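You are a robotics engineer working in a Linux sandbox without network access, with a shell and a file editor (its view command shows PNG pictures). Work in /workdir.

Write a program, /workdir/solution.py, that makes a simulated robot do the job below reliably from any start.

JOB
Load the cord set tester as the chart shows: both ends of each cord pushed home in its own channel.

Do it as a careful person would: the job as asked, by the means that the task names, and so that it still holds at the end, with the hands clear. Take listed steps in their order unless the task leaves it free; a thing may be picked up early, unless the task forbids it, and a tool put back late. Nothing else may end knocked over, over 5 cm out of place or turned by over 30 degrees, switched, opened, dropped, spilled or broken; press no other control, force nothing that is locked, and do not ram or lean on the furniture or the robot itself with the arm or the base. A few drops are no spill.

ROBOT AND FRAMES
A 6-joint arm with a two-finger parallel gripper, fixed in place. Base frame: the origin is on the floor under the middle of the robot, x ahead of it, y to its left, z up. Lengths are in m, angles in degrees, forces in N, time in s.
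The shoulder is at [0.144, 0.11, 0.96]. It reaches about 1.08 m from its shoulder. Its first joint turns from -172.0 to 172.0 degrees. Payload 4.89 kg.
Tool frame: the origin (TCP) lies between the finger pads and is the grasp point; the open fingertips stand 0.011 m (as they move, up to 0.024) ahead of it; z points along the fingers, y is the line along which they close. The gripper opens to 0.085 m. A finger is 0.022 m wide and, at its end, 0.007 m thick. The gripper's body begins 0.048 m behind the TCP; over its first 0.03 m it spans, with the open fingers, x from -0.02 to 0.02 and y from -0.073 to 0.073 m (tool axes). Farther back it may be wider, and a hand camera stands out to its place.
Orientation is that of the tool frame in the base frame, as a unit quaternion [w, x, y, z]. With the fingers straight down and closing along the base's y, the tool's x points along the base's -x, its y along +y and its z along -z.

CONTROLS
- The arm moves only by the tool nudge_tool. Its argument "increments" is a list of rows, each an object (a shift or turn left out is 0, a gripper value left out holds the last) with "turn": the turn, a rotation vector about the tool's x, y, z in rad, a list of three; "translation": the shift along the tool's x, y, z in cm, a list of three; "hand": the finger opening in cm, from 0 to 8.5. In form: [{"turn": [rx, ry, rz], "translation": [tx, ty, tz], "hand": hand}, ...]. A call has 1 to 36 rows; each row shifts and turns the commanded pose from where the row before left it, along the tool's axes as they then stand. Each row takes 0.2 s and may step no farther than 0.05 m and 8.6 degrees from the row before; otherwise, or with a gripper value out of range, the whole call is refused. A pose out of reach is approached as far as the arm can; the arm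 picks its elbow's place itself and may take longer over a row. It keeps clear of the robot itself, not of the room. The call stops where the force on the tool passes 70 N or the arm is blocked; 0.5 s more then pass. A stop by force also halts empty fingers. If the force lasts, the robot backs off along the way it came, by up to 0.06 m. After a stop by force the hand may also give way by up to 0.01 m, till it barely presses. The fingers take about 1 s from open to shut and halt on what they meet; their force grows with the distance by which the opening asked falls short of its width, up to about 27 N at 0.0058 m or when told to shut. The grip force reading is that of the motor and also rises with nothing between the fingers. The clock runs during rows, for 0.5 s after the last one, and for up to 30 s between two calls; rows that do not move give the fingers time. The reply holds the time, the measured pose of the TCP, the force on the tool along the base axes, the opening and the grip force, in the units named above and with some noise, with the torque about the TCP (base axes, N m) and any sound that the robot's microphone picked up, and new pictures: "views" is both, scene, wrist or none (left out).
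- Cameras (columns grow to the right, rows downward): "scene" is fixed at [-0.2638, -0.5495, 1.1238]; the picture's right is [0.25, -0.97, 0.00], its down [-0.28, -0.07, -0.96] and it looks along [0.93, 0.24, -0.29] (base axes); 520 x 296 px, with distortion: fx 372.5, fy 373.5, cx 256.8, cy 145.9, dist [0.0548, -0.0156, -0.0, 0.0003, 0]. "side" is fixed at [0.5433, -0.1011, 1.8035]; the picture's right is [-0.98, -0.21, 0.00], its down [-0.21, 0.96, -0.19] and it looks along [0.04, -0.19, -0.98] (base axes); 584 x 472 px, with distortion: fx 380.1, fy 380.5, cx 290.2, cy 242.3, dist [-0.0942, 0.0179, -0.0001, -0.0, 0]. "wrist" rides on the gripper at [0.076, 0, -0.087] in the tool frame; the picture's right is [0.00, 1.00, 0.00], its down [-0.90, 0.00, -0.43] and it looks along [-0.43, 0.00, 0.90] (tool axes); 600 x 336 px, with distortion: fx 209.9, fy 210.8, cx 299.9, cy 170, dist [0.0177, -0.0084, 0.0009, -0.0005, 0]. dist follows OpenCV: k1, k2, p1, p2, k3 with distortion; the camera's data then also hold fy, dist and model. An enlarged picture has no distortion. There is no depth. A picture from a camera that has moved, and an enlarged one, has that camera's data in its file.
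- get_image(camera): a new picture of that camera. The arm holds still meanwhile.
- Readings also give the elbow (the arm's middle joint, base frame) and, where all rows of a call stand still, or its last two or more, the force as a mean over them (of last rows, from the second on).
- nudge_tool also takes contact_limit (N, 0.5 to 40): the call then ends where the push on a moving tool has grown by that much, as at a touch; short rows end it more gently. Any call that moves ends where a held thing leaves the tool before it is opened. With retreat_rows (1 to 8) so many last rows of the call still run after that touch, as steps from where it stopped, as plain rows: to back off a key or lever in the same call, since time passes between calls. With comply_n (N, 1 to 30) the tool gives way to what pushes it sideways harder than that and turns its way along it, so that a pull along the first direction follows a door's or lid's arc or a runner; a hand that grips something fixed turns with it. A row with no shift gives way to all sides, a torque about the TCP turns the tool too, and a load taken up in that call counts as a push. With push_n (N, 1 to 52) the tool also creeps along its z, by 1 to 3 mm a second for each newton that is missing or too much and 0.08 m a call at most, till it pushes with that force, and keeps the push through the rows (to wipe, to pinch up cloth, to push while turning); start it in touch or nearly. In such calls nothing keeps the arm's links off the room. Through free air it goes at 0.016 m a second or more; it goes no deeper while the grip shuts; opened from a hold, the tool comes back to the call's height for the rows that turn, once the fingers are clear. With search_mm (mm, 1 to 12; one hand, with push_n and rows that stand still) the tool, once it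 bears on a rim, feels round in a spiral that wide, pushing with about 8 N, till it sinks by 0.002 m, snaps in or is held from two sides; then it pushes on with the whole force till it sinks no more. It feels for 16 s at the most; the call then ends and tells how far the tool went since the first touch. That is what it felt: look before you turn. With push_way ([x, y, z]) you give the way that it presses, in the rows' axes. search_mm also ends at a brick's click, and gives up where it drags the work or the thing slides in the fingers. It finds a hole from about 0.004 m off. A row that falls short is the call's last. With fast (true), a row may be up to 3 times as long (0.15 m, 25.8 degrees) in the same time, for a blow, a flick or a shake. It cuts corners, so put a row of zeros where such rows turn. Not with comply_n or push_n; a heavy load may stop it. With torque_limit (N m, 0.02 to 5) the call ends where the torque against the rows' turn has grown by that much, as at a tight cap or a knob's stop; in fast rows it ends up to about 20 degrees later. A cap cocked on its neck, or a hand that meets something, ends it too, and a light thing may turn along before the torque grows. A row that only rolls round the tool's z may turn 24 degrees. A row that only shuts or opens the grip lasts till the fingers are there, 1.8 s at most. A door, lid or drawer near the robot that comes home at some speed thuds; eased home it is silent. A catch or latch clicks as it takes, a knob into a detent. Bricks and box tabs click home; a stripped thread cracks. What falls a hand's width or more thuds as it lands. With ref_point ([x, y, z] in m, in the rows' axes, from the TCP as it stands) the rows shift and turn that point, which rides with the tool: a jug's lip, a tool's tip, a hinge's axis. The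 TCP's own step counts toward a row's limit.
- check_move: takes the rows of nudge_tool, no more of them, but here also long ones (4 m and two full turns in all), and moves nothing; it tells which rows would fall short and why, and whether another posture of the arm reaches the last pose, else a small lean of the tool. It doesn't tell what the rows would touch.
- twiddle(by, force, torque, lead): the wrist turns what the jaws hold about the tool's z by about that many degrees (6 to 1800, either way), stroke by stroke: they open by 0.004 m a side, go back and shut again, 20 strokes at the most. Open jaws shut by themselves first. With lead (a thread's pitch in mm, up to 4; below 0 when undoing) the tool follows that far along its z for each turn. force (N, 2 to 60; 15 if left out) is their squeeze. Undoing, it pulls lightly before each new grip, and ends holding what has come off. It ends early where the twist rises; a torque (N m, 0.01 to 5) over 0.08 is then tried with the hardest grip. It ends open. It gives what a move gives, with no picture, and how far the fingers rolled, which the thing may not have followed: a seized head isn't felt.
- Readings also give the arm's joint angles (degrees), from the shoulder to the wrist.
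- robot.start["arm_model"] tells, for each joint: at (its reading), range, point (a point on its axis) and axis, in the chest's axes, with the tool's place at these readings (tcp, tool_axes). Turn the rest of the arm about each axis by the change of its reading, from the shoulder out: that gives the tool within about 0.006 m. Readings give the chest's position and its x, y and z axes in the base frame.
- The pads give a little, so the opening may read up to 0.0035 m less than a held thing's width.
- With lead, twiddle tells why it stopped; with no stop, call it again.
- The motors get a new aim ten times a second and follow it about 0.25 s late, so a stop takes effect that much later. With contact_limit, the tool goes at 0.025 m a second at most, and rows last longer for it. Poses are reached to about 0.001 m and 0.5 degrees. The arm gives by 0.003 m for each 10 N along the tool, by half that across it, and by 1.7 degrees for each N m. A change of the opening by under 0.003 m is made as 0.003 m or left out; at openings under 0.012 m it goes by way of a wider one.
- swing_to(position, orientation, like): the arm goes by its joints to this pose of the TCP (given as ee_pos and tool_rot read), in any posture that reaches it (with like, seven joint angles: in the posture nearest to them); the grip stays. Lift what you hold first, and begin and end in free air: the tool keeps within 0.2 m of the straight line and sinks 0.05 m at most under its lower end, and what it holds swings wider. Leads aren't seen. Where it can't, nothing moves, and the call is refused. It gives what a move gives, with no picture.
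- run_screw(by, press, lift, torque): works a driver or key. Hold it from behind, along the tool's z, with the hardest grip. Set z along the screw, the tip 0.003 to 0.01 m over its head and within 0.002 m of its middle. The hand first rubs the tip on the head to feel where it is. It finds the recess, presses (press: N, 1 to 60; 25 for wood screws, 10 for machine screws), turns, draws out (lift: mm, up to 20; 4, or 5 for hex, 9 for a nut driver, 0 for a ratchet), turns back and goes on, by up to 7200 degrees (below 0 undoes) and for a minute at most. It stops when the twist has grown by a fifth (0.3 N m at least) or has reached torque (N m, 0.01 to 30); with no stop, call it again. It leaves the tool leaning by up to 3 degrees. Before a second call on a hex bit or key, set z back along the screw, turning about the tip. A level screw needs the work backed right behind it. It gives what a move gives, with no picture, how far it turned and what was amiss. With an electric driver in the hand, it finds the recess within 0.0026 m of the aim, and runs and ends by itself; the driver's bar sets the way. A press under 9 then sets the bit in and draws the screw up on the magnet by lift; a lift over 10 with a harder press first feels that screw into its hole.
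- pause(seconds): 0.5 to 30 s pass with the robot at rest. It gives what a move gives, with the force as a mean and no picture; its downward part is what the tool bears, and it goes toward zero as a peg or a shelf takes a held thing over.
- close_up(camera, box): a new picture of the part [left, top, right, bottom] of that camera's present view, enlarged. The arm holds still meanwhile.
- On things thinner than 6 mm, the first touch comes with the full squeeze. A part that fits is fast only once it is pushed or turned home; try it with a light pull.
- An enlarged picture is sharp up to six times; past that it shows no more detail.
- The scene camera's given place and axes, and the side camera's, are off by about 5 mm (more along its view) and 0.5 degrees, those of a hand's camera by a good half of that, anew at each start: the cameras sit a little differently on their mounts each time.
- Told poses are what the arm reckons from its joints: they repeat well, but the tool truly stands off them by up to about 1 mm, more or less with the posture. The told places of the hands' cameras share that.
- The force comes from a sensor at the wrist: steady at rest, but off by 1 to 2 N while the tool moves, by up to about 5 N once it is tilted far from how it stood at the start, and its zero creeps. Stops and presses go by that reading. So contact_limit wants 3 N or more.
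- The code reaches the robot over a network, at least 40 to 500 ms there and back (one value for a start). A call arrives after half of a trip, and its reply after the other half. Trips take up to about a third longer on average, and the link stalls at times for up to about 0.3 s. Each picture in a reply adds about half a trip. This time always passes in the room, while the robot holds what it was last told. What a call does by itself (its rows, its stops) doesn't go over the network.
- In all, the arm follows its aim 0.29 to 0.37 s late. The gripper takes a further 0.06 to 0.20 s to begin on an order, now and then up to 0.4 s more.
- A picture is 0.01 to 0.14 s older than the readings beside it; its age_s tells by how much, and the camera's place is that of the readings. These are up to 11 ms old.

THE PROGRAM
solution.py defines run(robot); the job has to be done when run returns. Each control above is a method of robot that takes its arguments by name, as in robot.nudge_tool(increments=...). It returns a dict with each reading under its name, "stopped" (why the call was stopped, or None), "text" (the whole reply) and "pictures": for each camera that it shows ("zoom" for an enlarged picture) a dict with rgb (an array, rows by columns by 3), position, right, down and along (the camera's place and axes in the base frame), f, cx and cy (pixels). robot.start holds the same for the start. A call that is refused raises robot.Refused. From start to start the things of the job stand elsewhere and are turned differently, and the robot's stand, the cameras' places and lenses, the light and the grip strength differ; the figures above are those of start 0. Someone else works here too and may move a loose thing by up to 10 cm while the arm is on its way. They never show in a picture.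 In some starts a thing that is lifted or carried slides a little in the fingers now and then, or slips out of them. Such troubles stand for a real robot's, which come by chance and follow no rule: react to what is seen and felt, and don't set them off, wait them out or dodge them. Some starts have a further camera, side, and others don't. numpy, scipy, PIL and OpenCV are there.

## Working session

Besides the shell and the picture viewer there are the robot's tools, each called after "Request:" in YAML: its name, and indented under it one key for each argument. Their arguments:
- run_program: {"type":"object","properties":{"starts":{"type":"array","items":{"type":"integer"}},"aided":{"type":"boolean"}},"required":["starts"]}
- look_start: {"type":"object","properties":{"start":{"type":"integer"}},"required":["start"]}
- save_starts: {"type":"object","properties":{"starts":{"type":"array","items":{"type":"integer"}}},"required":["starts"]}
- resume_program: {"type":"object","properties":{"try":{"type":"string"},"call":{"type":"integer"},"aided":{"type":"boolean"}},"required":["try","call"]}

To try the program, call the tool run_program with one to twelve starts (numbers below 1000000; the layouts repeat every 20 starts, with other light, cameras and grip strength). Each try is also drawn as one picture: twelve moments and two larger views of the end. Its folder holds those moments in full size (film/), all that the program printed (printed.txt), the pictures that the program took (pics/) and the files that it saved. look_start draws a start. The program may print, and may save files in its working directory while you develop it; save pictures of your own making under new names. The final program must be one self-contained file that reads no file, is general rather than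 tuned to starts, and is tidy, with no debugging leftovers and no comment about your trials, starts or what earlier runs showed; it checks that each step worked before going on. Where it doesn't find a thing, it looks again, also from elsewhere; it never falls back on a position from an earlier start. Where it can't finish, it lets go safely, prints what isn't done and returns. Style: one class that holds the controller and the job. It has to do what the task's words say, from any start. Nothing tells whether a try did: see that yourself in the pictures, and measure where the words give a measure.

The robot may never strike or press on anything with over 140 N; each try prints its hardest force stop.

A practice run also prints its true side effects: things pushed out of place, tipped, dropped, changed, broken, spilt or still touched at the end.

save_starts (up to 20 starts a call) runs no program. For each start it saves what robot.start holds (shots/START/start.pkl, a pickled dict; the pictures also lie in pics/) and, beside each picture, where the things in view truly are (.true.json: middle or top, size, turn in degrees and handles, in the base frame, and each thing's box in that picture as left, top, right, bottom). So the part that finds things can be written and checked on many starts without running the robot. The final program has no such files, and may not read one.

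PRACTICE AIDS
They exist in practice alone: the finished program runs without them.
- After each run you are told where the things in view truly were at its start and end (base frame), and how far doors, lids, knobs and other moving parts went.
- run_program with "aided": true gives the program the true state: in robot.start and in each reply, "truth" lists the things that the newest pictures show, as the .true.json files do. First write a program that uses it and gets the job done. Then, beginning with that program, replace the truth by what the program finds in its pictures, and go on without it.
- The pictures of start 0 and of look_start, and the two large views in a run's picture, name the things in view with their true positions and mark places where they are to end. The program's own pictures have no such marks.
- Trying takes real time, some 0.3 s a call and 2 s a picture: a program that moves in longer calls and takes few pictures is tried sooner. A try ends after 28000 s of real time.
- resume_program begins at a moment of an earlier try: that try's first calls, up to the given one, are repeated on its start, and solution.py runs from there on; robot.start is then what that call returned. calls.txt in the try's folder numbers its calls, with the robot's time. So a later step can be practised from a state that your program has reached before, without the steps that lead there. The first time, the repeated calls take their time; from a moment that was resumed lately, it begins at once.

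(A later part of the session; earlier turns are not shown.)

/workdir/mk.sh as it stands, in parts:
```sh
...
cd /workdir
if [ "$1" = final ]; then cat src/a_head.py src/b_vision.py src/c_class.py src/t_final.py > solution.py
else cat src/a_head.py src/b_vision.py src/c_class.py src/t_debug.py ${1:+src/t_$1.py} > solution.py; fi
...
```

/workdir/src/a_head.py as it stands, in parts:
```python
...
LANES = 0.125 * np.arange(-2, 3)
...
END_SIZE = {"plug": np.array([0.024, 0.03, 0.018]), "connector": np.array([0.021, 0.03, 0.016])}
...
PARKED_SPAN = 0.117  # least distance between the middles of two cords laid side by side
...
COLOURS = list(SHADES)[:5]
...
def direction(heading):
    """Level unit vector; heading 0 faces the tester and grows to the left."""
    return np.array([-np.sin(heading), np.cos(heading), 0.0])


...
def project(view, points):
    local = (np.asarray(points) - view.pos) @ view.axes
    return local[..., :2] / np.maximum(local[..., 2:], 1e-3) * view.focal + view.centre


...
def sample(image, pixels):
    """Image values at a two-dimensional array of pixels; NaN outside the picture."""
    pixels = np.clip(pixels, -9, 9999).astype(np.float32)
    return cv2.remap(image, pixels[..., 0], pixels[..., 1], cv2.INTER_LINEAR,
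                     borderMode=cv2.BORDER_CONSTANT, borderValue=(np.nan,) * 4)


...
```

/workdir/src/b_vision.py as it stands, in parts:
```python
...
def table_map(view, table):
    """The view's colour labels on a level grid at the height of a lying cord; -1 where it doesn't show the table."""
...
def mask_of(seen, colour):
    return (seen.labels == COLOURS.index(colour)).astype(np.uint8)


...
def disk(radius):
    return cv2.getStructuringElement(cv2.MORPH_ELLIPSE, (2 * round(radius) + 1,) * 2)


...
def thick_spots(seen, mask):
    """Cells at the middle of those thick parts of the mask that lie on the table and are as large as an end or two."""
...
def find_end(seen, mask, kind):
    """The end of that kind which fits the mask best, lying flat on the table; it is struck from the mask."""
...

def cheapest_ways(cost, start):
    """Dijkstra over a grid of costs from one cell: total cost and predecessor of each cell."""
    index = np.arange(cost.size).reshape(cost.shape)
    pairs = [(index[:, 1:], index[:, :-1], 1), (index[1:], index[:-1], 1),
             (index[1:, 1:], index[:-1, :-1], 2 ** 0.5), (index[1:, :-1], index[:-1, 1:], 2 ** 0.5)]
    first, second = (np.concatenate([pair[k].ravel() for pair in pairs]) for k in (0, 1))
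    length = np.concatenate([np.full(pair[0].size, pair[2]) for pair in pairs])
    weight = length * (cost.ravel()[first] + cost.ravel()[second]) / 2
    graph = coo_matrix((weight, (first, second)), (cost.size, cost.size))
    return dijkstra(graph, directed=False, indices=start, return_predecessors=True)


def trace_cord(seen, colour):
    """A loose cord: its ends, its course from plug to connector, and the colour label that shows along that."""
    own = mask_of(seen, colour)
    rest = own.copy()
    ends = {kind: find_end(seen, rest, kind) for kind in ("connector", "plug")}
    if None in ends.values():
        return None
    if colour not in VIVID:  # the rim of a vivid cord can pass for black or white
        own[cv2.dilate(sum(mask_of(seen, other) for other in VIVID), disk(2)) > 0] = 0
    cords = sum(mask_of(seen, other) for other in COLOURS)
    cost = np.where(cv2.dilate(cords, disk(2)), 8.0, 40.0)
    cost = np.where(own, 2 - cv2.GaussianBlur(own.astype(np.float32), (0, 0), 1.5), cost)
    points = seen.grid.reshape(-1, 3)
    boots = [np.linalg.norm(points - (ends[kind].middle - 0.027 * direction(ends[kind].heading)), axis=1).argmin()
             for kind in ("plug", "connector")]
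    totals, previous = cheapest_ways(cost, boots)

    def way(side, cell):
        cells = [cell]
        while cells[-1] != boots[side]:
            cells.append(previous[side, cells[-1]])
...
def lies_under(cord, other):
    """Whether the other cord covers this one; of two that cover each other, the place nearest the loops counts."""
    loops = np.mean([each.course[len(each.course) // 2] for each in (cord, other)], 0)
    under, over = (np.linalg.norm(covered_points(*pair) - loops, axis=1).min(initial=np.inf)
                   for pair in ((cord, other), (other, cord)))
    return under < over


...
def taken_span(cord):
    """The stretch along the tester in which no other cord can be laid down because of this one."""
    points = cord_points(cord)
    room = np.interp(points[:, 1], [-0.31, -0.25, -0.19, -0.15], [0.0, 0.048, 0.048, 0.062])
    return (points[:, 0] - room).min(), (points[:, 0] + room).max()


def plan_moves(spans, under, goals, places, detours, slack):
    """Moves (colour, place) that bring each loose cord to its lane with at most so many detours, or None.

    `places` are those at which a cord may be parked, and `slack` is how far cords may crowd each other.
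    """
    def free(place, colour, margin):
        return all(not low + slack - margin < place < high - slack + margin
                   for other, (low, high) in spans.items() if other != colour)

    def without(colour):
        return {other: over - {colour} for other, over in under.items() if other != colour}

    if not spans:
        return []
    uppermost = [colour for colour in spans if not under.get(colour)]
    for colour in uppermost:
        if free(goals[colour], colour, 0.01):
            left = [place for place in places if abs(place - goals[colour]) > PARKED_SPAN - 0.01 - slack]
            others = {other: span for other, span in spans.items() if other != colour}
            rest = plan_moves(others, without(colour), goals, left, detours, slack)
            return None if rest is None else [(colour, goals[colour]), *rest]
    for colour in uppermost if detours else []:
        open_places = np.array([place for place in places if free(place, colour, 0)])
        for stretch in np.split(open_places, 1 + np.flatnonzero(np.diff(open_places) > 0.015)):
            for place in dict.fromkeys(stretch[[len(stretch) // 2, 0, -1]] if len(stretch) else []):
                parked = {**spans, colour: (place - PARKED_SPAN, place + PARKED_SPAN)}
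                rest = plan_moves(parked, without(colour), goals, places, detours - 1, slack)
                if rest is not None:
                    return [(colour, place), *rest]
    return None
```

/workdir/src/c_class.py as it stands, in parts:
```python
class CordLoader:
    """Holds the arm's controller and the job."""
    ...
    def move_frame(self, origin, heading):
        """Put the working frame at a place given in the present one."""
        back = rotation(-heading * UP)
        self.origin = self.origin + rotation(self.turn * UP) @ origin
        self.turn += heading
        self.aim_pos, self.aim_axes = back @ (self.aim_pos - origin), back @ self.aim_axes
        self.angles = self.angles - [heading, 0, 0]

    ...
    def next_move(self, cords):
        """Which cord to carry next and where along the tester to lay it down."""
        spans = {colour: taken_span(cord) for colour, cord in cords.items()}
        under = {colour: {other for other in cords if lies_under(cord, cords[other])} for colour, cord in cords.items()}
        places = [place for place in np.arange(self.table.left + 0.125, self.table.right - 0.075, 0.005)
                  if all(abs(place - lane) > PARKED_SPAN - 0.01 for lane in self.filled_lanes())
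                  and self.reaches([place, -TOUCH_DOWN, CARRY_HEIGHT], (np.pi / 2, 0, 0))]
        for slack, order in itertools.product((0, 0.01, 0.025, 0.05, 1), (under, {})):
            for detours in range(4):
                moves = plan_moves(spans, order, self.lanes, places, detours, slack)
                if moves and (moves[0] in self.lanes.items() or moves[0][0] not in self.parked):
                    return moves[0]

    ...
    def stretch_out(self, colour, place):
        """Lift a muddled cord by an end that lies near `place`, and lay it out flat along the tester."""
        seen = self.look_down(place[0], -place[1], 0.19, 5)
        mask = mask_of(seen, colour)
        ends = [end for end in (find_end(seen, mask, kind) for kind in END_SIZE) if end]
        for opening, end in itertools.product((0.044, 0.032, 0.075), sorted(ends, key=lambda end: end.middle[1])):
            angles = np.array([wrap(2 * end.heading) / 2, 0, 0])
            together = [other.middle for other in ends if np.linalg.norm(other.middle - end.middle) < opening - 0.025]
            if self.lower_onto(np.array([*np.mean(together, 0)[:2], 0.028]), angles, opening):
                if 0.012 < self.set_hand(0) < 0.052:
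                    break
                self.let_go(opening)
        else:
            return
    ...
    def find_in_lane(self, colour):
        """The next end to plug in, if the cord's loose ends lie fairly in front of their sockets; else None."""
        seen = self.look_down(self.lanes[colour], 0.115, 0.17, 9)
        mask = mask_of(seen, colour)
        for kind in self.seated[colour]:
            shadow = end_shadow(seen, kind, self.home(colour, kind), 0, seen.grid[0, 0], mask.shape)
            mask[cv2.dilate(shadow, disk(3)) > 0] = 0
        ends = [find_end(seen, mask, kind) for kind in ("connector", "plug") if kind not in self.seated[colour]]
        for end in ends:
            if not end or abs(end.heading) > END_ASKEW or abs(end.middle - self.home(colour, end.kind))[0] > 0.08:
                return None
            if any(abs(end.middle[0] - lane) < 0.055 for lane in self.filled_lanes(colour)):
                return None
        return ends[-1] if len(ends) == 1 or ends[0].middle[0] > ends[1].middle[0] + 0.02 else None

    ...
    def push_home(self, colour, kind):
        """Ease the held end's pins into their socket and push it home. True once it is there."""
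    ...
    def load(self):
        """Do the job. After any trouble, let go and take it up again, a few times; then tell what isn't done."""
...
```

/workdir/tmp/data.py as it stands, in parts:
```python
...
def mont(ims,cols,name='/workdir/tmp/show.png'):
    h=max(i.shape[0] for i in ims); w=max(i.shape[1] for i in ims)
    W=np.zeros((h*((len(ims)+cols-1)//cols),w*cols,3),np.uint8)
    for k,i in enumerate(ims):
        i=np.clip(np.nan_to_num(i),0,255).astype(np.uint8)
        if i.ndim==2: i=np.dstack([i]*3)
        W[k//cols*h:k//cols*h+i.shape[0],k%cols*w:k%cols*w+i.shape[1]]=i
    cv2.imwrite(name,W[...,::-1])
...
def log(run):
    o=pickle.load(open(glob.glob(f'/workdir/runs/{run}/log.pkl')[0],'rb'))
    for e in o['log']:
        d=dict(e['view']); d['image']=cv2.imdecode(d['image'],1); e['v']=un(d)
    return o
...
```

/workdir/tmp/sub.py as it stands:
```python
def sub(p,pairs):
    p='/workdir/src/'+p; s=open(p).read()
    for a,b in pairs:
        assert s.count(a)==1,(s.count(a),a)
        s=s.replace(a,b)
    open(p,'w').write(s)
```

View /workdir/tmp/show.png

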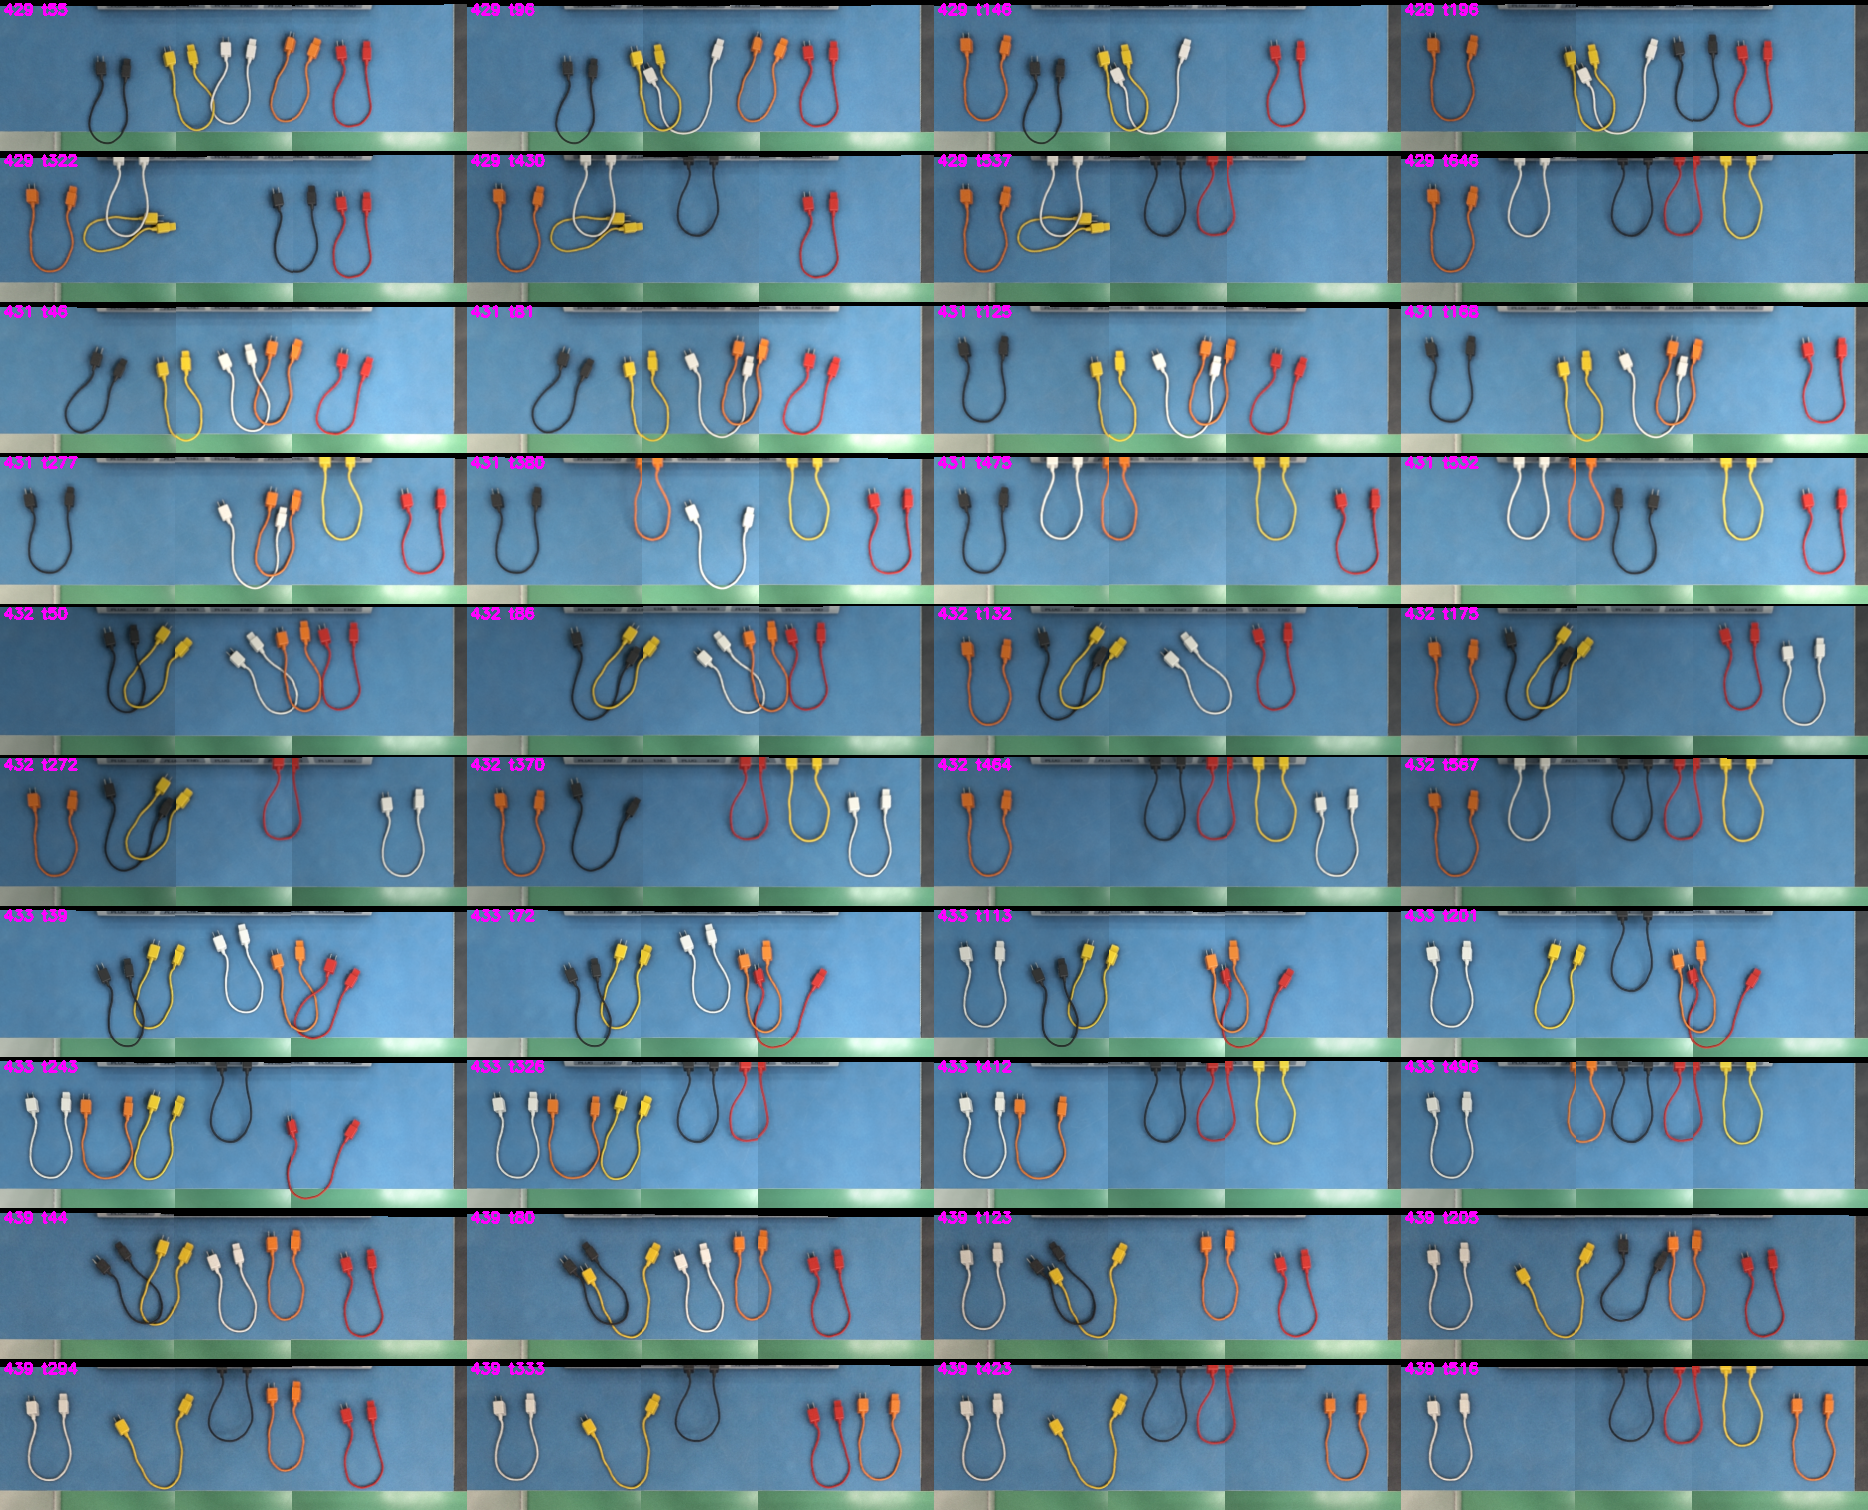

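```bash
cd /workdir/tmp && cat > replan.py <<'E'
from data import *
from solution import *
import solution as S
table=SimpleNamespace(left=-0.616,right=0.527,front=-0.295)
np.set_printoptions(precision=0,suppress=True)
def survey(o,k,colours=COLOURS):
    es=[e for e in o['log'] if 'look_along_table' in e['who'] and 'survey' in e['who']][3*k:3*k+3]
    maps=[table_map(e['v'],table) for e in es]; cords={}
    for c in colours:
        sp=sorted([(s,s.grid[p]) for s in maps for p in thick_spots(s,mask_of(s,c))],key=lambda p:abs(p[1][0]-p[0].view.pos[0]))
        for s,_ in sp:
            t=trace_cord(s,c)
            if t: cords[c]=t; break
    return cords,es
if __name__=='__main__':
    o=log(sys.argv[1])
    for k in map(int,sys.argv[2].split(',')):
        cords,es=survey(o,k)
        print(k,es[-1]['t'],{c:[d for d in cords if lies_under(cords[c],cords[d])] for c in cords})
        for c,t in cords.items(): print('  ',c,np.array(taken_span(t))*1000,[(e.kind,e.middle[:2]*1000,round(float(e.score),2)) for e in t.ends.values()],round(t.run[-1],3))
E
python3 replan.py 032_start429 0,1,2,3; python3 replan.py 032_start431 6; grep -A14 "^t475 next" ../runs/032_start431/log.txt | cut -c1-160;  grep -A26 "^t123 next" ../runs/032_start439/log.txt | cut -c1-160
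```

```text
0 55.2 {'white': ['yellow'], 'orange': [], 'black': [], 'red': [], 'yellow': []}
   white [-103.  115.] [('connector', array([  41., -105.]), 0.94), ('plug', array([ -18., -101.]), 0.95)] 0.344
   orange [ 42. 268.] [('connector', array([ 192., -103.]), 0.93), ('plug', array([134., -88.]), 0.92)] 0.344
   black [-394. -186.] [('connector', array([-259., -152.]), 0.87), ('plug', array([-319., -146.]), 0.86)] 0.342
   red [183. 391.] [('connector', array([ 319., -111.]), 0.89), ('plug', array([ 258., -109.]), 0.9)] 0.343
   yellow [-233.   -1.] [('connector', array([ -98., -118.]), 0.93), ('plug', array([-156., -121.]), 0.92)] 0.344
1 96.3 {'white': ['yellow'], 'orange': [], 'black': [], 'red': [], 'yellow': []}
   white [-196.  115.] [('connector', array([  39., -105.]), 0.92), ('plug', array([-119., -162.]), 0.94)] 0.344
   orange [ 41. 268.] [('connector', array([ 191., -103.]), 0.92), ('plug', array([134., -88.]), 0.92)] 0.345
   black [-393. -186.] [('connector', array([-259., -152.]), 0.89), ('plug', array([-319., -145.]), 0.86)] 0.343
   red [183. 390.] [('connector', array([ 318., -111.]), 0.89), ('plug', array([ 258., -109.]), 0.9)] 0.343
   yellow [-233.   -2.] [('connector', array([ -98., -118.]), 0.93), ('plug', array([-156., -121.]), 0.92)] 0.345
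2 145.9 {'white': ['yellow'], 'orange': [], 'black': [], 'red': [], 'yellow': []}
   white [-195.  115.] [('connector', array([  39., -105.]), 0.93), ('plug', array([-119., -162.]), 0.93)] 0.342
   orange [-554. -315.] [('connector', array([-389.,  -97.]), 0.94), ('plug', array([-480.,  -91.]), 0.92)] 0.345
   black [-392. -186.] [('connector', array([-259., -153.]), 0.88), ('plug', array([-318., -146.]), 0.86)] 0.343
   red [182. 390.] [('connector', array([ 318., -111.]), 0.89), ('plug', array([ 258., -109.]), 0.9)] 0.343
   yellow [-234.   -2.] [('connector', array([ -98., -119.]), 0.94), ('plug', array([-157., -121.]), 0.92)] 0.345
3 195.7 {'white': ['yellow'], 'orange': [], 'black': [], 'red': [], 'yellow': []}
   white [-195.  115.] [('connector', array([  39., -106.]), 0.93), ('plug', array([-119., -162.]), 0.93)] 0.342
   orange [-555. -315.] [('connector', array([-390.,  -97.]), 0.94), ('plug', array([-481.,  -91.]), 0.93)] 0.344
   black [ 27. 261.] [('connector', array([188., -96.]), 0.83), ('plug', array([103., -98.]), 0.85)] 0.342
   red [183. 391.] [('connector', array([ 318., -111.]), 0.9), ('plug', array([ 258., -108.]), 0.91)] 0.343
   yellow [-234.   -2.] [('connector', array([ -98., -118.]), 0.93), ('plug', array([-157., -121.]), 0.92)] 0.345
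6 474.9 {'black': [], 'red': []}
   black [-560. -320.] [('connector', array([-485.,  -98.]), 0.8), ('plug', array([-394.,  -93.]), 0.69)] 0.343
   red [339. 566.] [('connector', array([493., -98.]), 0.86), ('plug', array([414., -97.]), 0.85)] 0.346
t475 next_move  -> ['black', 0.0] 
t489 take_loop  -> 1.5708 open 4.0
t512 carry ['black', 0.0] -> True 
t516 find_in_lane ['black'] -> None 
       end_shift seat_gap None
       end_shift seat_gap None
t520 inspect ['black', 'plug'] -> inf 
       end_shift seat_gap None
       end_shift seat_gap None
t524 inspect ['black', 'connector'] -> inf 
t524 unplug ['black'] -> None 
t532 survey  -> [['black', 'red'], ['black', 'red']] 
t532 next_move  -> ['black', 0.0] 
t545 take_loop  -> 1.5708 open 4.0
t568 carry ['black', -0.018] -> True 
t123 next_move  -> ['black', 0.0] 
t138 take_loop  -> 1.5708 open 3.5
t155 carry ['black', 0.0] -> True 
t159 find_in_lane ['black'] -> plug [ -44.9 -111.9    9. ] 4° s0.86 
t169 take_end ['plug', array([ -44.9, -111.9,    9. ])] -> True open 24.0
t169 gauge_grip ['black', 'plug [ -44.9 -111.9    9. ] 4° s0.86'] -> True pitch -0.5 grip [-0.4  0.6 18.4]
       end_shift take_aim [-0.  -0.5]
       socket_shift take_aim [0.2 0.6]
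     t176 stop:  heard: None F [-1.3 -2.1 -1.8] open 0.024 y -11.4
     t178 stop: in row 9: the force on the tool changed by as much a heard: None F [-0.6  0.  -0.5] open 0.024 y -1.7
       end_shift seat_gap [-0.  -2.8]
t179 push_home ['black', 'plug'] -> False 
t188 put_back ['black', 'plug'] -> None 
t190 find_in_lane ['black'] -> None 
       end_shift seat_gap None
       end_shift seat_gap None
t193 inspect ['black', 'plug'] -> inf 
       end_shift seat_gap None
       end_shift seat_gap None
t197 inspect ['black', 'connector'] -> inf 
t197 unplug ['black'] -> None 
t205 survey  -> [['white', 'orange', 'black', 'red', 'yellow'], ['white', 'orange', 'black', 'red', 'yellow']] 
t205 next_move  -> ['black', 0.0] 
t218 take_loop  -> 1.5708 open 3.2
t233 carry ['black', -0.018] -> True 
t237 find_in_lane ['black'] -> plug [ -57.8 -115.9    9. ] 4° s0.85 
t247 take_end ['plug', array([ -57.8, -115.9,    9. ])] -> True open 24.0
```

```bash
cd /workdir && cat runs/0{23,29,32}*/log.txt | grep -c "push_home.*True"; grep -B9 "push_home.*False" runs/0{16,19,23,29,32}*/log.txt | grep -v "take_end\|find_in\|carry\|take_loop" | sed 's/runs\///; s/\/log.txt//; s/the force on the tool changed by as much/LIM/' | cut -c1-150 | head -90; grep -h "heard: snap" runs/0{23,29,32}*/log.txt | grep -c "in row"
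```

```text
294
016_start101-       end_shift seat_gap [-0.3  0.4]
016_start101-t430 gauge_grip ['connector [-83.3 -86.    8. ] -18° s0.90'] -> True pitch 0.0 grip [-2.   0.8 19.5]
016_start101-       end_shift take_aim [ 0.1 -0.9]
016_start101-       socket_shift take_aim [0.2 1.6]
016_start101-     t436 stop:  heard: None F [-0.2 -2.9 -3.6] open 0.0208 y -11.4
016_start101-     t439 stop: in row 9: LIM a heard: None F [-0.2  3.7 -1.8] open 0.0208 y -1.2
016_start101-       end_shift seat_gap [-0.2 -2.5]
016_start101:t440 push_home ['orange', 'connector'] -> False 
--
016_start101-t478 survey  -> [['black'], ['black']] 
016_start101-t478 next_move  -> ['black', 0.0] 
016_start101-t522 gauge_grip ['plug [-41.3 -97.4   9. ] 8° s0.84'] -> True pitch -0.5 grip [-0.7  0.5 18. ]
016_start101-       end_shift take_aim [-0.3 -6.5]
016_start101-       socket_shift take_aim [0.1 0.4]
016_start101:t525 push_home ['black', 'plug'] -> False 
--
016_start104-t410 survey  -> [['white', 'orange'], ['white', 'orange']] 
016_start104-t410 next_move  -> ['orange', -0.125] 
016_start104-t452 gauge_grip ['plug [-158.7  -89.7    9. ] 2° s0.90'] -> True pitch 1.0 grip [-1.4  0.7 18.3]
016_start104-       end_shift take_aim [  1.5 -10.3]
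016_start104-       socket_shift take_aim [0.4 1. ]
016_start104:t455 push_home ['orange', 'plug'] -> False 
--
016_start105-     t498 stop:  heard: None F [ 0.4 -2.3  0. ] open 0.0239 y -11.1
016_start105-     t500 stop:  heard: snap F [  1.5 -19.3   3.3] open 0.0239 y 1.0
016_start105-t501 push_home ['white', 'plug'] -> True 
016_start105-       end_shift seat_gap [-0.2  0.7]
016_start105-t514 gauge_grip ['connector [-226.1  -93.2    8. ] 6° s0.91'] -> True pitch -13.0 grip [-5.1 -0.2 19. ]
016_start105-       end_shift take_aim [ 4.3 20.2]
016_start105-       socket_shift take_aim None
016_start105:t516 push_home ['white', 'connector'] -> False 
--
016_start110-     t247 stop:  heard: None F [ 0.  -2.  -1.1] open 0.0239 y -11.2
016_start110-     t250 stop:  heard: snap F [ -0.4 -19.4   2.9] open 0.0239 y 0.9
016_start110-t251 push_home ['red', 'plug'] -> True 
016_start110-       end_shift seat_gap [-0.   0.7]
016_start110-t263 gauge_grip ['connector [170.8 -91.5   8. ] -22° s0.91'] -> True pitch 0.0 grip [-2.1  0.1 20.1]
016_start110-       end_shift take_aim [-0.7 -3.1]
016_start110-       socket_shift take_aim [0.2 0.7]
016_start110:t266 push_home ['red', 'connector'] -> False 
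--
016_start114-     t122 stop:  heard: None F [ 0.5 -3.3  2.1] open 0.0241 y -11.4
016_start114-     t125 stop:  heard: snap F [  0.3 -20.9   3.8] open 0.0241 y 0.7
016_start114-t126 push_home ['red', 'plug'] -> True 
016_start114-       end_shift seat_gap [0.4 1. ]
016_start114-t138 gauge_grip ['connector [169.3 -92.2   8. ] -22° s0.91'] -> True pitch 0.5 grip [-2.6  0.3 19.3]
016_start114-       end_shift take_aim [-0.4 -1.6]
016_start114-       socket_shift take_aim [0.4 1.2]
016_start114:t142 push_home ['red', 'connector'] -> False 
--
023_start215-t91 survey  -> [['white', 'orange', 'black', 'red', 'yellow'], ['white', 'orange', 'black', 'red', 'yellow']] 
023_start215-t91 next_move  -> ['black', 0.0] 
023_start215-t136 gauge_grip ['plug [-47.9 -98.3   9. ] 14° s0.88'] -> True pitch 0.0 grip [-0.9  0.3 18.8]
023_start215-       end_shift take_aim [-0.3 -1.9]
023_start215-       socket_shift take_aim [0.  0.6]
023_start215:t139 push_home ['black', 'plug'] -> False 
--
023_start216-t82 survey  -> [['white', 'orange', 'black', 'red', 'yellow'], ['white', 'orange', 'black', 'red', 'yellow']] 
023_start216-t82 next_move  -> ['black', 0.0] 
023_start216-t126 gauge_grip ['plug [-42.6 -96.    9. ] 12° s0.87'] -> True pitch -0.5 grip [-0.4  0.5 18.7]
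023_start216-       end_shift take_aim [ 0.  -1.5]
023_start216-       socket_shift take_aim [0.1 0.2]
023_start216:t129 push_home ['black', 'plug'] -> False 
--
023_start216-t447 gauge_grip ['plug [-158.7  -93.3    9. ] -2° s0.90'] -> True pitch -1.0 grip [-2.3  0.5 18.8]
023_start216-       end_shift take_aim [-0.1  0. ]
023_start216-       socket_shift take_aim [0.  0.5]
023_start216-     t454 stop:  heard: None F [-0.1 -1.  -0.7] open 0.0239 y -10.9
023_start216-     t456 stop: in row 8: LIM a heard: None F [ 0.  -2.7  1.1] open 0.0239 y -8.7
023_start216:t457 push_home ['orange', 'plug'] -> False 
--
023_start219-     t171 stop:  heard: None F [ 0.8 -1.1 -0.6] open 0.0241 y -11.1
023_start219-     t174 stop:  heard: snap F [ -0.3 -17.4   2.2] open 0.0241 y 1.6
023_start219-t175 push_home ['black', 'plug'] -> True 
023_start219-       end_shift seat_gap [0.1 1.2]
023_start219-t193 gauge_grip ['connector [  76.5 -130.4    8. ] -14° s0.81'] -> True pitch -13.0 grip [-6.7  0.6 21.1]
023_start219-       end_shift take_aim [ 0.6 14.8]
023_start219-       socket_shift take_aim None
023_start219:t197 push_home ['black', 'connector'] -> False 
023_start219-     t202 stop: in row 5: LIM a heard: None F [ 1.1 -1.4  1.3] open 0.0212 y -60.8
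023_start219-t206 put_back ['black', 'connector'] -> None 
023_start219-t216 gauge_grip ['connector [ 33.  -77.2   8. ] -14° s0.75'] -> True pitch 14.0 grip [-1.6  0.1 16.7]
023_start219-       end_shift take_aim [ 0.1 -0.3]
023_start219-       socket_shift take_aim [0.4 1.7]
023_start219-     t223 stop:  heard: None F [ 0.1 -0.6 -0.9] open 0.0209 y -10.5
023_start219-     t226 stop: in row 7: LIM a heard: None F [ 0.1 -0.1 -1.1] open 0.0209 y -8.0
023_start219:t227 push_home ['black', 'connector'] -> False 
--
023_start219-t489 gauge_grip ['plug [ 90.7 -95.7   9. ] 8° s0.89'] -> True pitch -0.5 grip [-2.  -0.2 18.8]
023_start219-       end_shift take_aim [-0.2  0.6]
0
```

```bash
cd /workdir/tmp && cat > t5.py <<'E'
from replan import *
import time
o=log('032_start431'); cords,es=survey(o,6,['black'])
seen=table_map(min(es,key=lambda e:e['v'].pos[0])['v'],table)
for order in itertools.permutations(END_SIZE):
    t=time.time(); rest=mask_of(seen,'black')
    print([(e.kind,e.middle[0].round(3),round(float(e.score),2)) for e in [find_end(seen,rest,k) for k in order]],time.time()-t)
v=seen.view; p=project(v,[-0.44,-0.1,0]).astype(int)
ims=[cv2.resize(v.image[p[1]-40:p[1]+40,p[0]-60:p[0]+60][::-1,::-1],None,fx=5,fy=5,interpolation=cv2.INTER_CUBIC)]
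m=(abs(seen.grid[...,0]+0.44)<0.09)&(abs(seen.grid[...,1]+0.1)<0.06); r,c=np.where(m)
ims.append(cv2.resize(PAL[seen.labels[r.min():r.max(),c.min():c.max()]][::-1],None,fx=3.3,fy=3.3,interpolation=0)); mont(ims,2)
o=log('032_start429'); lanes=dict(zip(COLOURS,LANES))
for k in (0,1):
    cords,es=survey(o,k)
    spans={c:taken_span(t) for c,t in cords.items()}
    under={c:{d for d in cords if lies_under(cords[c],cords[d])} for c in cords}
    places=list(np.arange(-0.445,0.452,0.005))
    for slack in (0,0.01,0.025):
        for det in range(6):
            t=time.time(); m=plan_moves(spans,under,lanes,places,det,slack)
            if m: break
        print(k,slack,det,m and [(c,round(float(p),3)) for c,p in m],round(time.time()-t,2))
E
python3 t5.py
```

```text
[('plug', np.float64(-0.486), 0.82), ('connector', np.float64(-0.393), 0.82)] 0.6401910781860352
[('connector', np.float64(-0.485), 0.8), ('plug', np.float64(-0.394), 0.69)] 0.5243368148803711
0 0 2 [('orange', -0.42), ('red', 0.125), ('yellow', 0.25), ('orange', -0.125), ('white', -0.42), ('black', 0.0), ('white', -0.25)] 0.0
0 0.01 2 [('orange', -0.415), ('red', 0.125), ('yellow', 0.25), ('orange', -0.125), ('white', -0.415), ('black', 0.0), ('white', -0.25)] 0.0
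0 0.025 2 [('orange', -0.405), ('red', 0.125), ('yellow', 0.25), ('orange', -0.125), ('white', -0.405), ('black', 0.0), ('white', -0.25)] 0.0
1 0 2 [('orange', -0.42), ('red', 0.125), ('yellow', 0.25), ('white', -0.185), ('black', 0.0), ('white', -0.25), ('orange', -0.125)] 0.0
1 0.01 2 [('orange', -0.415), ('red', 0.125), ('yellow', 0.25), ('white', -0.195), ('black', 0.0), ('white', -0.25), ('orange', -0.125)] 0.0
1 0.025 2 [('orange', -0.405), ('red', 0.125), ('yellow', 0.25), ('white', -0.21), ('black', 0.0), ('white', -0.25), ('orange', -0.125)] 0.0
```

View /workdir/tmp/show.png

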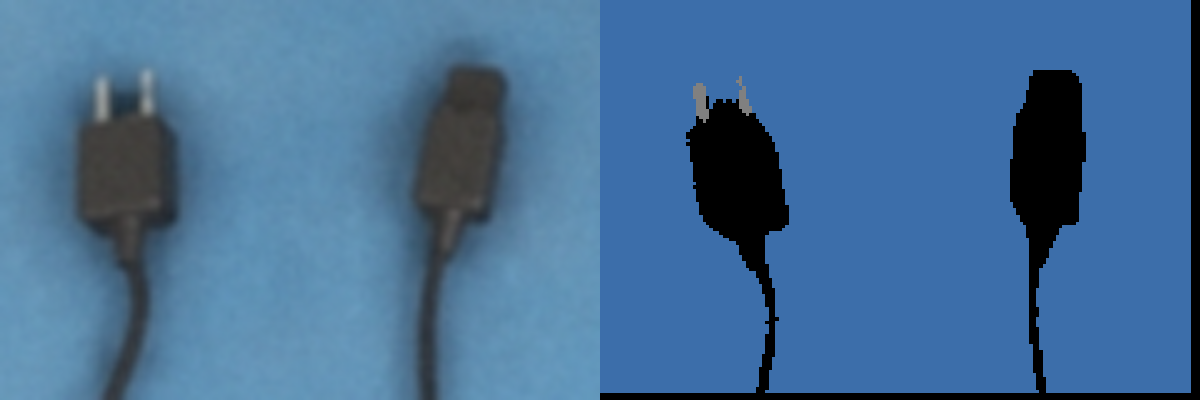

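```bash
cd /workdir/tmp && python3 - <<'E'
from sub import sub
sub('b_vision.py',[('''def cheapest_ways(cost, start):''','''def find_ends(seen, mask, kinds):
    """By kind, the ends that together fit the mask best; one that isn't found is left out."""
    def in_turn(order):
        rest = mask.copy()
        return {kind: end for kind in order if (end := find_end(seen, rest, kind))}

    return max(map(in_turn, itertools.permutations(kinds)), key=lambda ends: sum(end.score for end in ends.values()))


def cheapest_ways(cost, start):'''),
('''    rest = own.copy()
    ends = {kind: find_end(seen, rest, kind) for kind in ("connector", "plug")}
    if None in ends.values():
''','''    ends = find_ends(seen, own, END_SIZE)
    if len(ends) < len(END_SIZE):
''')])
sub('c_class.py',[('''        mask = mask_of(seen, colour)
        ends = [end for end in (find_end(seen, mask, kind) for kind in END_SIZE) if end]
''','''        ends = find_ends(seen, mask_of(seen, colour), END_SIZE).values()
'''),
('''        ends = [find_end(seen, mask, kind) for kind in ("connector", "plug") if kind not in self.seated[colour]]
        for end in ends:
''','''        kinds = [kind for kind in END_SIZE if kind not in self.seated[colour]]
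        ends = list(map(find_ends(seen, mask, kinds).get, kinds))
        for end in ends:
'''),
('''        return ends[-1] if len(ends) == 1 or ends[0].middle[0] > ends[1].middle[0] + 0.02 else None''',
 '''        return ends[0] if len(ends) == 1 or ends[0].middle[0] < ends[1].middle[0] - 0.02 else None'''),
('''        for slack, order in itertools.product((0, 0.01, 0.025, 0.05, 1), (under, {})):
''','''        for slack, order in ((0, under), (0.01, under), (0.02, under), (0, {}), (0.02, {}), (0.05, under), (1, {})):
''')])
E
cd .. && ./mk.sh && cd tmp && cat > t6.py <<'E'
from replan import *
import time,pickle
def loader(run,o):
    n=int(run.split('start')[1])%20
    st=pickle.load(open(f'/workdir/shots/{n}/start.pkl','rb'))
    j=CordLoader(SimpleNamespace(start=st)); j.move_frame(o['origin']-j.origin,o['turn'])
    import re
    m=re.search(r'left=np.float64\((\S+)\), right=np.float64\((\S+)\), front=np.float64\((\S+)\)\)',open(f'/workdir/runs/{run}/log.txt').read())
    j.table=SimpleNamespace(left=float(m[1]),right=float(m[2]),front=float(m[3])) if m else table
    j.lanes=dict(zip(COLOURS,LANES)); return j
pm=S.plan_moves
for run,ks in (('032_start429',(1,2)),('032_start431',(1,)),('032_start432',(1,)),('032_start433',(1,)),('032_start439',(1,))):
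    o=log(run); j=loader(run,o)
    for k in ks:
        cords,es=survey(o,k); calls=[]
        def spy(*a):
            if sys._getframe(1).f_code.co_name=='next_move':
                r=pm(*a); calls.append((a[4],a[5],bool(a[1]),r and [(c[0],round(float(p),3)) for c,p in r],round(a[3][0],3),round(a[3][-1],3))); return r
            return pm(*a)
        S.plan_moves=spy; j.next_move(cords); print(run,k,calls[-1])
E
python3 t6.py
```

```text
032_start429 1 (2, 0, True, [('o', -0.441), ('r', 0.125), ('y', 0.25), ('w', -0.186), ('b', 0.0), ('w', -0.25), ('o', -0.125)], np.float64(-0.491), np.float64(0.449))
032_start429 2 (2, 0, True, [('b', 0.149), ('y', 0.424), ('w', -0.25), ('o', -0.125), ('b', 0.0), ('r', 0.125), ('y', 0.25)], np.float64(-0.491), np.float64(0.449))
032_start431 1 (1, 0, True, [('w', 0.423), ('b', 0.0), ('r', 0.125), ('y', 0.25), ('w', -0.25)], np.float64(-0.442), np.float64(0.453))
032_start432 1 (2, 0, True, [('o', -0.429), ('w', 0.406), ('r', 0.125), ('y', 0.25), ('b', 0.0), ('w', -0.25), ('o', -0.125)], np.float64(-0.489), np.float64(0.451))
032_start433 1 (2, 0, True, [('w', -0.44), ('b', 0.0), ('o', -0.3), ('r', 0.125), ('y', 0.25), ('o', -0.125), ('w', -0.25)], np.float64(-0.49), np.float64(0.45))
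032_start439 1 (2, 0, True, [('w', -0.441), ('b', 0.0), ('o', 0.429), ('r', 0.125), ('y', 0.25), ('w', -0.25), ('o', -0.125)], np.float64(-0.491), np.float64(0.449))
```

```bash
cd /workdir/tmp && python3 - <<'E'
from sub import sub
sub('b_vision.py',[('''def plan_moves(spans, under, goals, places, detours, slack):''','''def plan_moves(spans, under, goals, places, parked, detours, slack):'''),
('''    `places` are those at which a cord may be parked, and `slack` is how far cords may crowd each other.
''','''    `places` are those at which a cord may be parked, and `slack` is how far cords may crowd each other.
    A cord in `parked` isn't parked again before some cord has been laid in its lane.
'''),
('''rest = plan_moves(others, without(colour), goals, left, detours, slack)''','''rest = plan_moves(others, without(colour), goals, left, set(), detours, slack)'''),
('''    for colour in uppermost if detours else []:
''','''    for colour in [colour for colour in uppermost if detours and colour not in parked]:
'''),
('''                parked = {**spans, colour: (place - PARKED_SPAN, place + PARKED_SPAN)}
                rest = plan_moves(parked, without(colour), goals, places, detours - 1, slack)
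''','''                moved = {**spans, colour: (place - PARKED_SPAN, place + PARKED_SPAN)}
                rest = plan_moves(moved, without(colour), goals, places, parked | {colour}, detours - 1, slack)
''')])
sub('c_class.py',[('''                moves = plan_moves(spans, order, self.lanes, places, detours, slack)
                if moves and (moves[0] in self.lanes.items() or moves[0][0] not in self.parked):
''','''                moves = plan_moves(spans, order, self.lanes, places, self.parked, detours, slack)
                if moves:
''')])
E
cd .. && ./mk.sh && cd tmp && cat > t7.py <<'E'
"""replay every logged survey: ends, planner"""
from replan import *
import time,pickle,re
exec(open('t6.py').read().split('pm=S')[0].split('import time,pickle')[1])
pm=S.plan_moves
for d in sorted(glob.glob(f'/workdir/runs/{sys.argv[1]}')):
    run=d.split('/')[-1]; o=log(run); j=loader(run,o); L=open(d+'/log.txt').read().splitlines()
    k=-1; out=[]
    for l in L:
        if re.match(r't\d+ survey',l):
            k+=1; loose=eval(l.split('->')[1])[1]; traced=eval(l.split('->')[1])[0]
        elif re.match(r't\d+ next_move',l) and len(loose)>2:
            m=re.search(r"\['(\w+)', (.*)\]",l); was=(m[1],float(m[2]))
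            cords,es=survey(o,k,loose); calls=[]
            for c in COLOURS: j.seated[c]=set() if c in loose else set(END_SIZE)
            def spy(*a):
                r=pm(*a)
                if sys._getframe(1).f_code.co_name=='next_move': calls.append((a[5],a[6],bool(a[1])))
                return r
            S.plan_moves=spy; t=time.time(); now=j.next_move(cords)
            rev=[c for c,t_ in cords.items() if np.cross(t_.ends['connector'].middle-t_.ends['plug'].middle,direction(t_.ends['plug'].heading))[2]<0]
            same=now[0]==was[0] and abs(now[1]-was[1])<0.012
            out.append(('.' if same else f'{was[0][0]}{was[1]}->{now[0][0]}{now[1]:.3f}')+('' if calls[-1][1:]==(0,True) else str(calls[-1]))+(f' lost{set(loose)-set(cords)}' if set(loose)-set(cords) else '')+(f' rev{rev}' if rev else ''))
            if abs(was[1]-j.lanes[was[0]])<1e-6: j.parked.clear()
            else: j.parked.add(was[0])
    print(run,' | '.join(out),flush=True)
E
(python3 t7.py '032*' ; python3 t7.py '029_start31*') > a.txt 2>&1 & python3 t7.py '029_start30*' > b.txt 2>&1; wait; cat a.txt b.txt
```

```text
032_start429 . | . | w-0.25->y0.424 | . | .
032_start431 b-0.4423->w0.423 lost{'orange'} | r0.4527->w-0.282 lost{'orange'} | . lost{'orange'} | o-0.125->w-0.250 lost{'orange'} | .
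032_start432 . | . | . | . | .
032_start433 . | . | . | . | .
032_start439 . | . | . | . | . | .
029_start310 . | . | . | . | .
029_start311 . | . | . | . | . | . rev['white'] | . rev['white'] | . rev['white'] | . lost{'white'}
029_start314 . | . | . | . | .
029_start319 . | . | . | . | . | .
029_start300 . | . | . | . | .
029_start301 . | . | . | . | .
029_start303 . | . | . | . | .
029_start304 . | . | . | . | .
029_start305 . | . | . | . | .
029_start306 . | . | . | . | .
029_start307 . | . | . | . | .
029_start308 . | . | . | . | .
```

```bash
cd /workdir/tmp && cat > t8.py <<'E'
from replan import *
o=log('032_start431'); cords,es=survey(o,1,[])
ims=[]
for e in es:
    seen=table_map(e['v'],table); own=mask_of(seen,'orange')
    ends=find_ends(seen,own,END_SIZE); print([(k,x.middle[:2]*1000,round(np.degrees(x.heading)),round(float(x.score),2)) for k,x in ends.items()], trace_cord(seen,'orange') is not None)
    m=(abs(seen.grid[...,0]-0.06)<0.12)&(abs(seen.grid[...,1]+0.18)<0.15); r,c=np.where(m)
    if len(r)>40000:
        w=np.s_[r.min():r.max(),c.min():c.max()]
        ims.append(cv2.resize(sample(e['v'].image,project(e['v'],seen.grid[w]))[::-1],None,fx=2,fy=2))
        ims.append(cv2.resize(PAL[seen.labels[w]][::-1],None,fx=2,fy=2,interpolation=0))
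mont(ims,4)
E
python3 t8.py
```

```text
[('plug', array([ 90., -93.]), -10, 0.94), ('connector', array([ 148., -101.]), -16, 0.91)] False
[('connector', array([ 148., -102.]), -16, 0.93), ('plug', array([ 89., -94.]), -10, 0.92)] False
[] False
```

View /workdir/tmp/show.png

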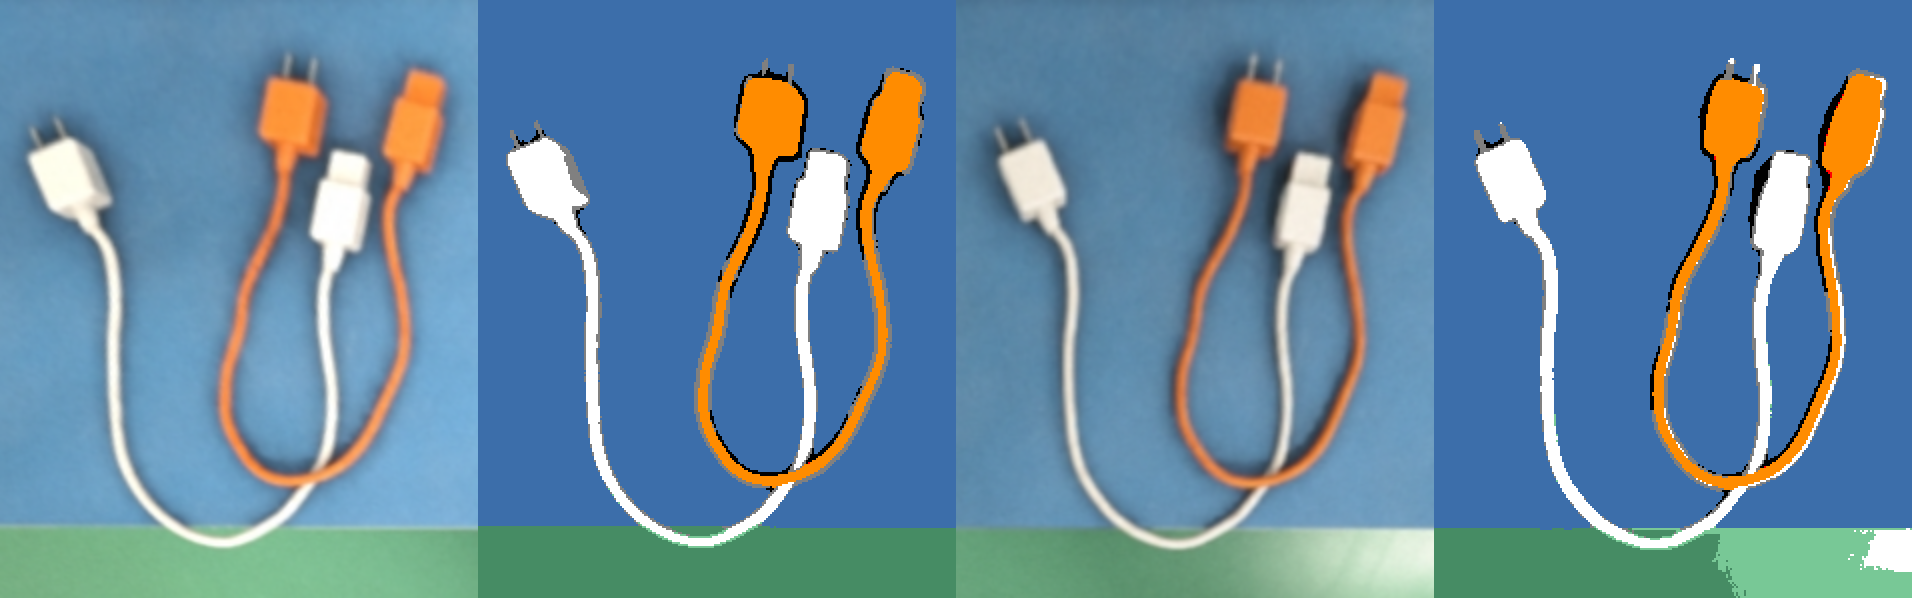

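```bash
cd /workdir/tmp && python3 - <<'E'
from sub import sub
sub('b_vision.py',[('''    cost = np.where(cv2.dilate(cords, disk(2)), 8.0, 40.0)
''','''    cost = np.where(cv2.dilate(cords, disk(2)), 8.0, 40.0)
    cost[cv2.morphologyEx(cords, cv2.MORPH_OPEN, disk(7)) > 0] = 24  # another cord's end is no short cut
''')])
E
cd .. && ./mk.sh && cd tmp && python3 t8.py; (python3 t7.py '032*' ; python3 t7.py '029_start31[19]') > a.txt 2>&1 & python3 t7.py '023_start2[01][1-9]' > b.txt 2>&1; wait; cat a.txt b.txt
```

```text
[('plug', array([ 90., -93.]), -10, 0.94), ('connector', array([ 148., -101.]), -16, 0.91)] False
[('connector', array([ 148., -102.]), -16, 0.93), ('plug', array([ 89., -94.]), -10, 0.92)] True
[] False
032_start429 . | . | w-0.25->y0.424 | . | .
032_start431 . | . | . | . | .
032_start432 . | . | . | . | .
032_start433 . | . | . | . | .
032_start439 . | . | . | . | . | .
029_start311 . | . | . | . | . | . rev['white'] | . rev['white'] | . rev['white'] | . lost{'white'}
029_start319 . | . | . | . | . | .
Traceback (most recent call last):
  File "/workdir/tmp/t7.py", line 22, in <module>
    same=now[0]==was[0] and abs(now[1]-was[1])<0.012
         ~~~^^^
TypeError: 'NoneType' object is not subscriptable
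```

```bash
cd /workdir/tmp && cat > t9.py <<'E'
from replan import *
o=log('032_start431'); cords,es=survey(o,1,[])
seen=table_map(es[0]['v'],table)
cw=S.cheapest_ways
def spy(cost,b):
    r=cw(cost,b); cells=[b[0]]
    while cells[-1]!=b[1]: cells.append(r[1][1,cells[-1]])
    print(len(cells),r[0][1,b[0]],cost.ravel()[cells][:70].round(), (seen.grid.reshape(-1,3)[cells][::8,:2]*1000).tolist()[:9]); return r
S.cheapest_ways=spy
print(trace_cord(seen,'orange') is not None)
o=log('023_start202'); print({tuple(e['who']) for e in o['log'] if 'look_down' in e['who']})
E
python3 t9.py
```

```text
75 354.30731294730856 [ 1.  1.  1.  1.  1.  1.  1.  1.  1.  1.  1.  1.  1.  1.  1.  1.  1.  1.
  1.  1.  1.  1.  2. 24.  8.  8.  8.  8.  8.  8.  8.  8.  8.  8.  8.  8.
  8.  8.  8.  8.  8.  8.  8.  8.  8.  8.  8.  8.  8.  8.  8.  8.  8.  8.
  8.  8.  1.  1.  1.  1.  1.  1.  1.  1.  1.  1.  1.  1.  1.  1.] [[84.89005424783048, -119.81562989925698], [85.89005424783048, -111.81562989925698], [93.89005424783048, -106.81562989925698], [101.89005424783049, -107.81562989925698], [109.89005424783049, -106.81562989925698], [117.8900542478305, -107.81562989925698], [125.8900542478305, -110.81562989925698], [133.8900542478305, -109.81562989925698], [140.89005424783053, -116.81562989925698]]
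False
{('look_down', 'find_in_lane', 'w', 'plug_in'), ('look_down', 'survey', 'w', 'advance')}
```

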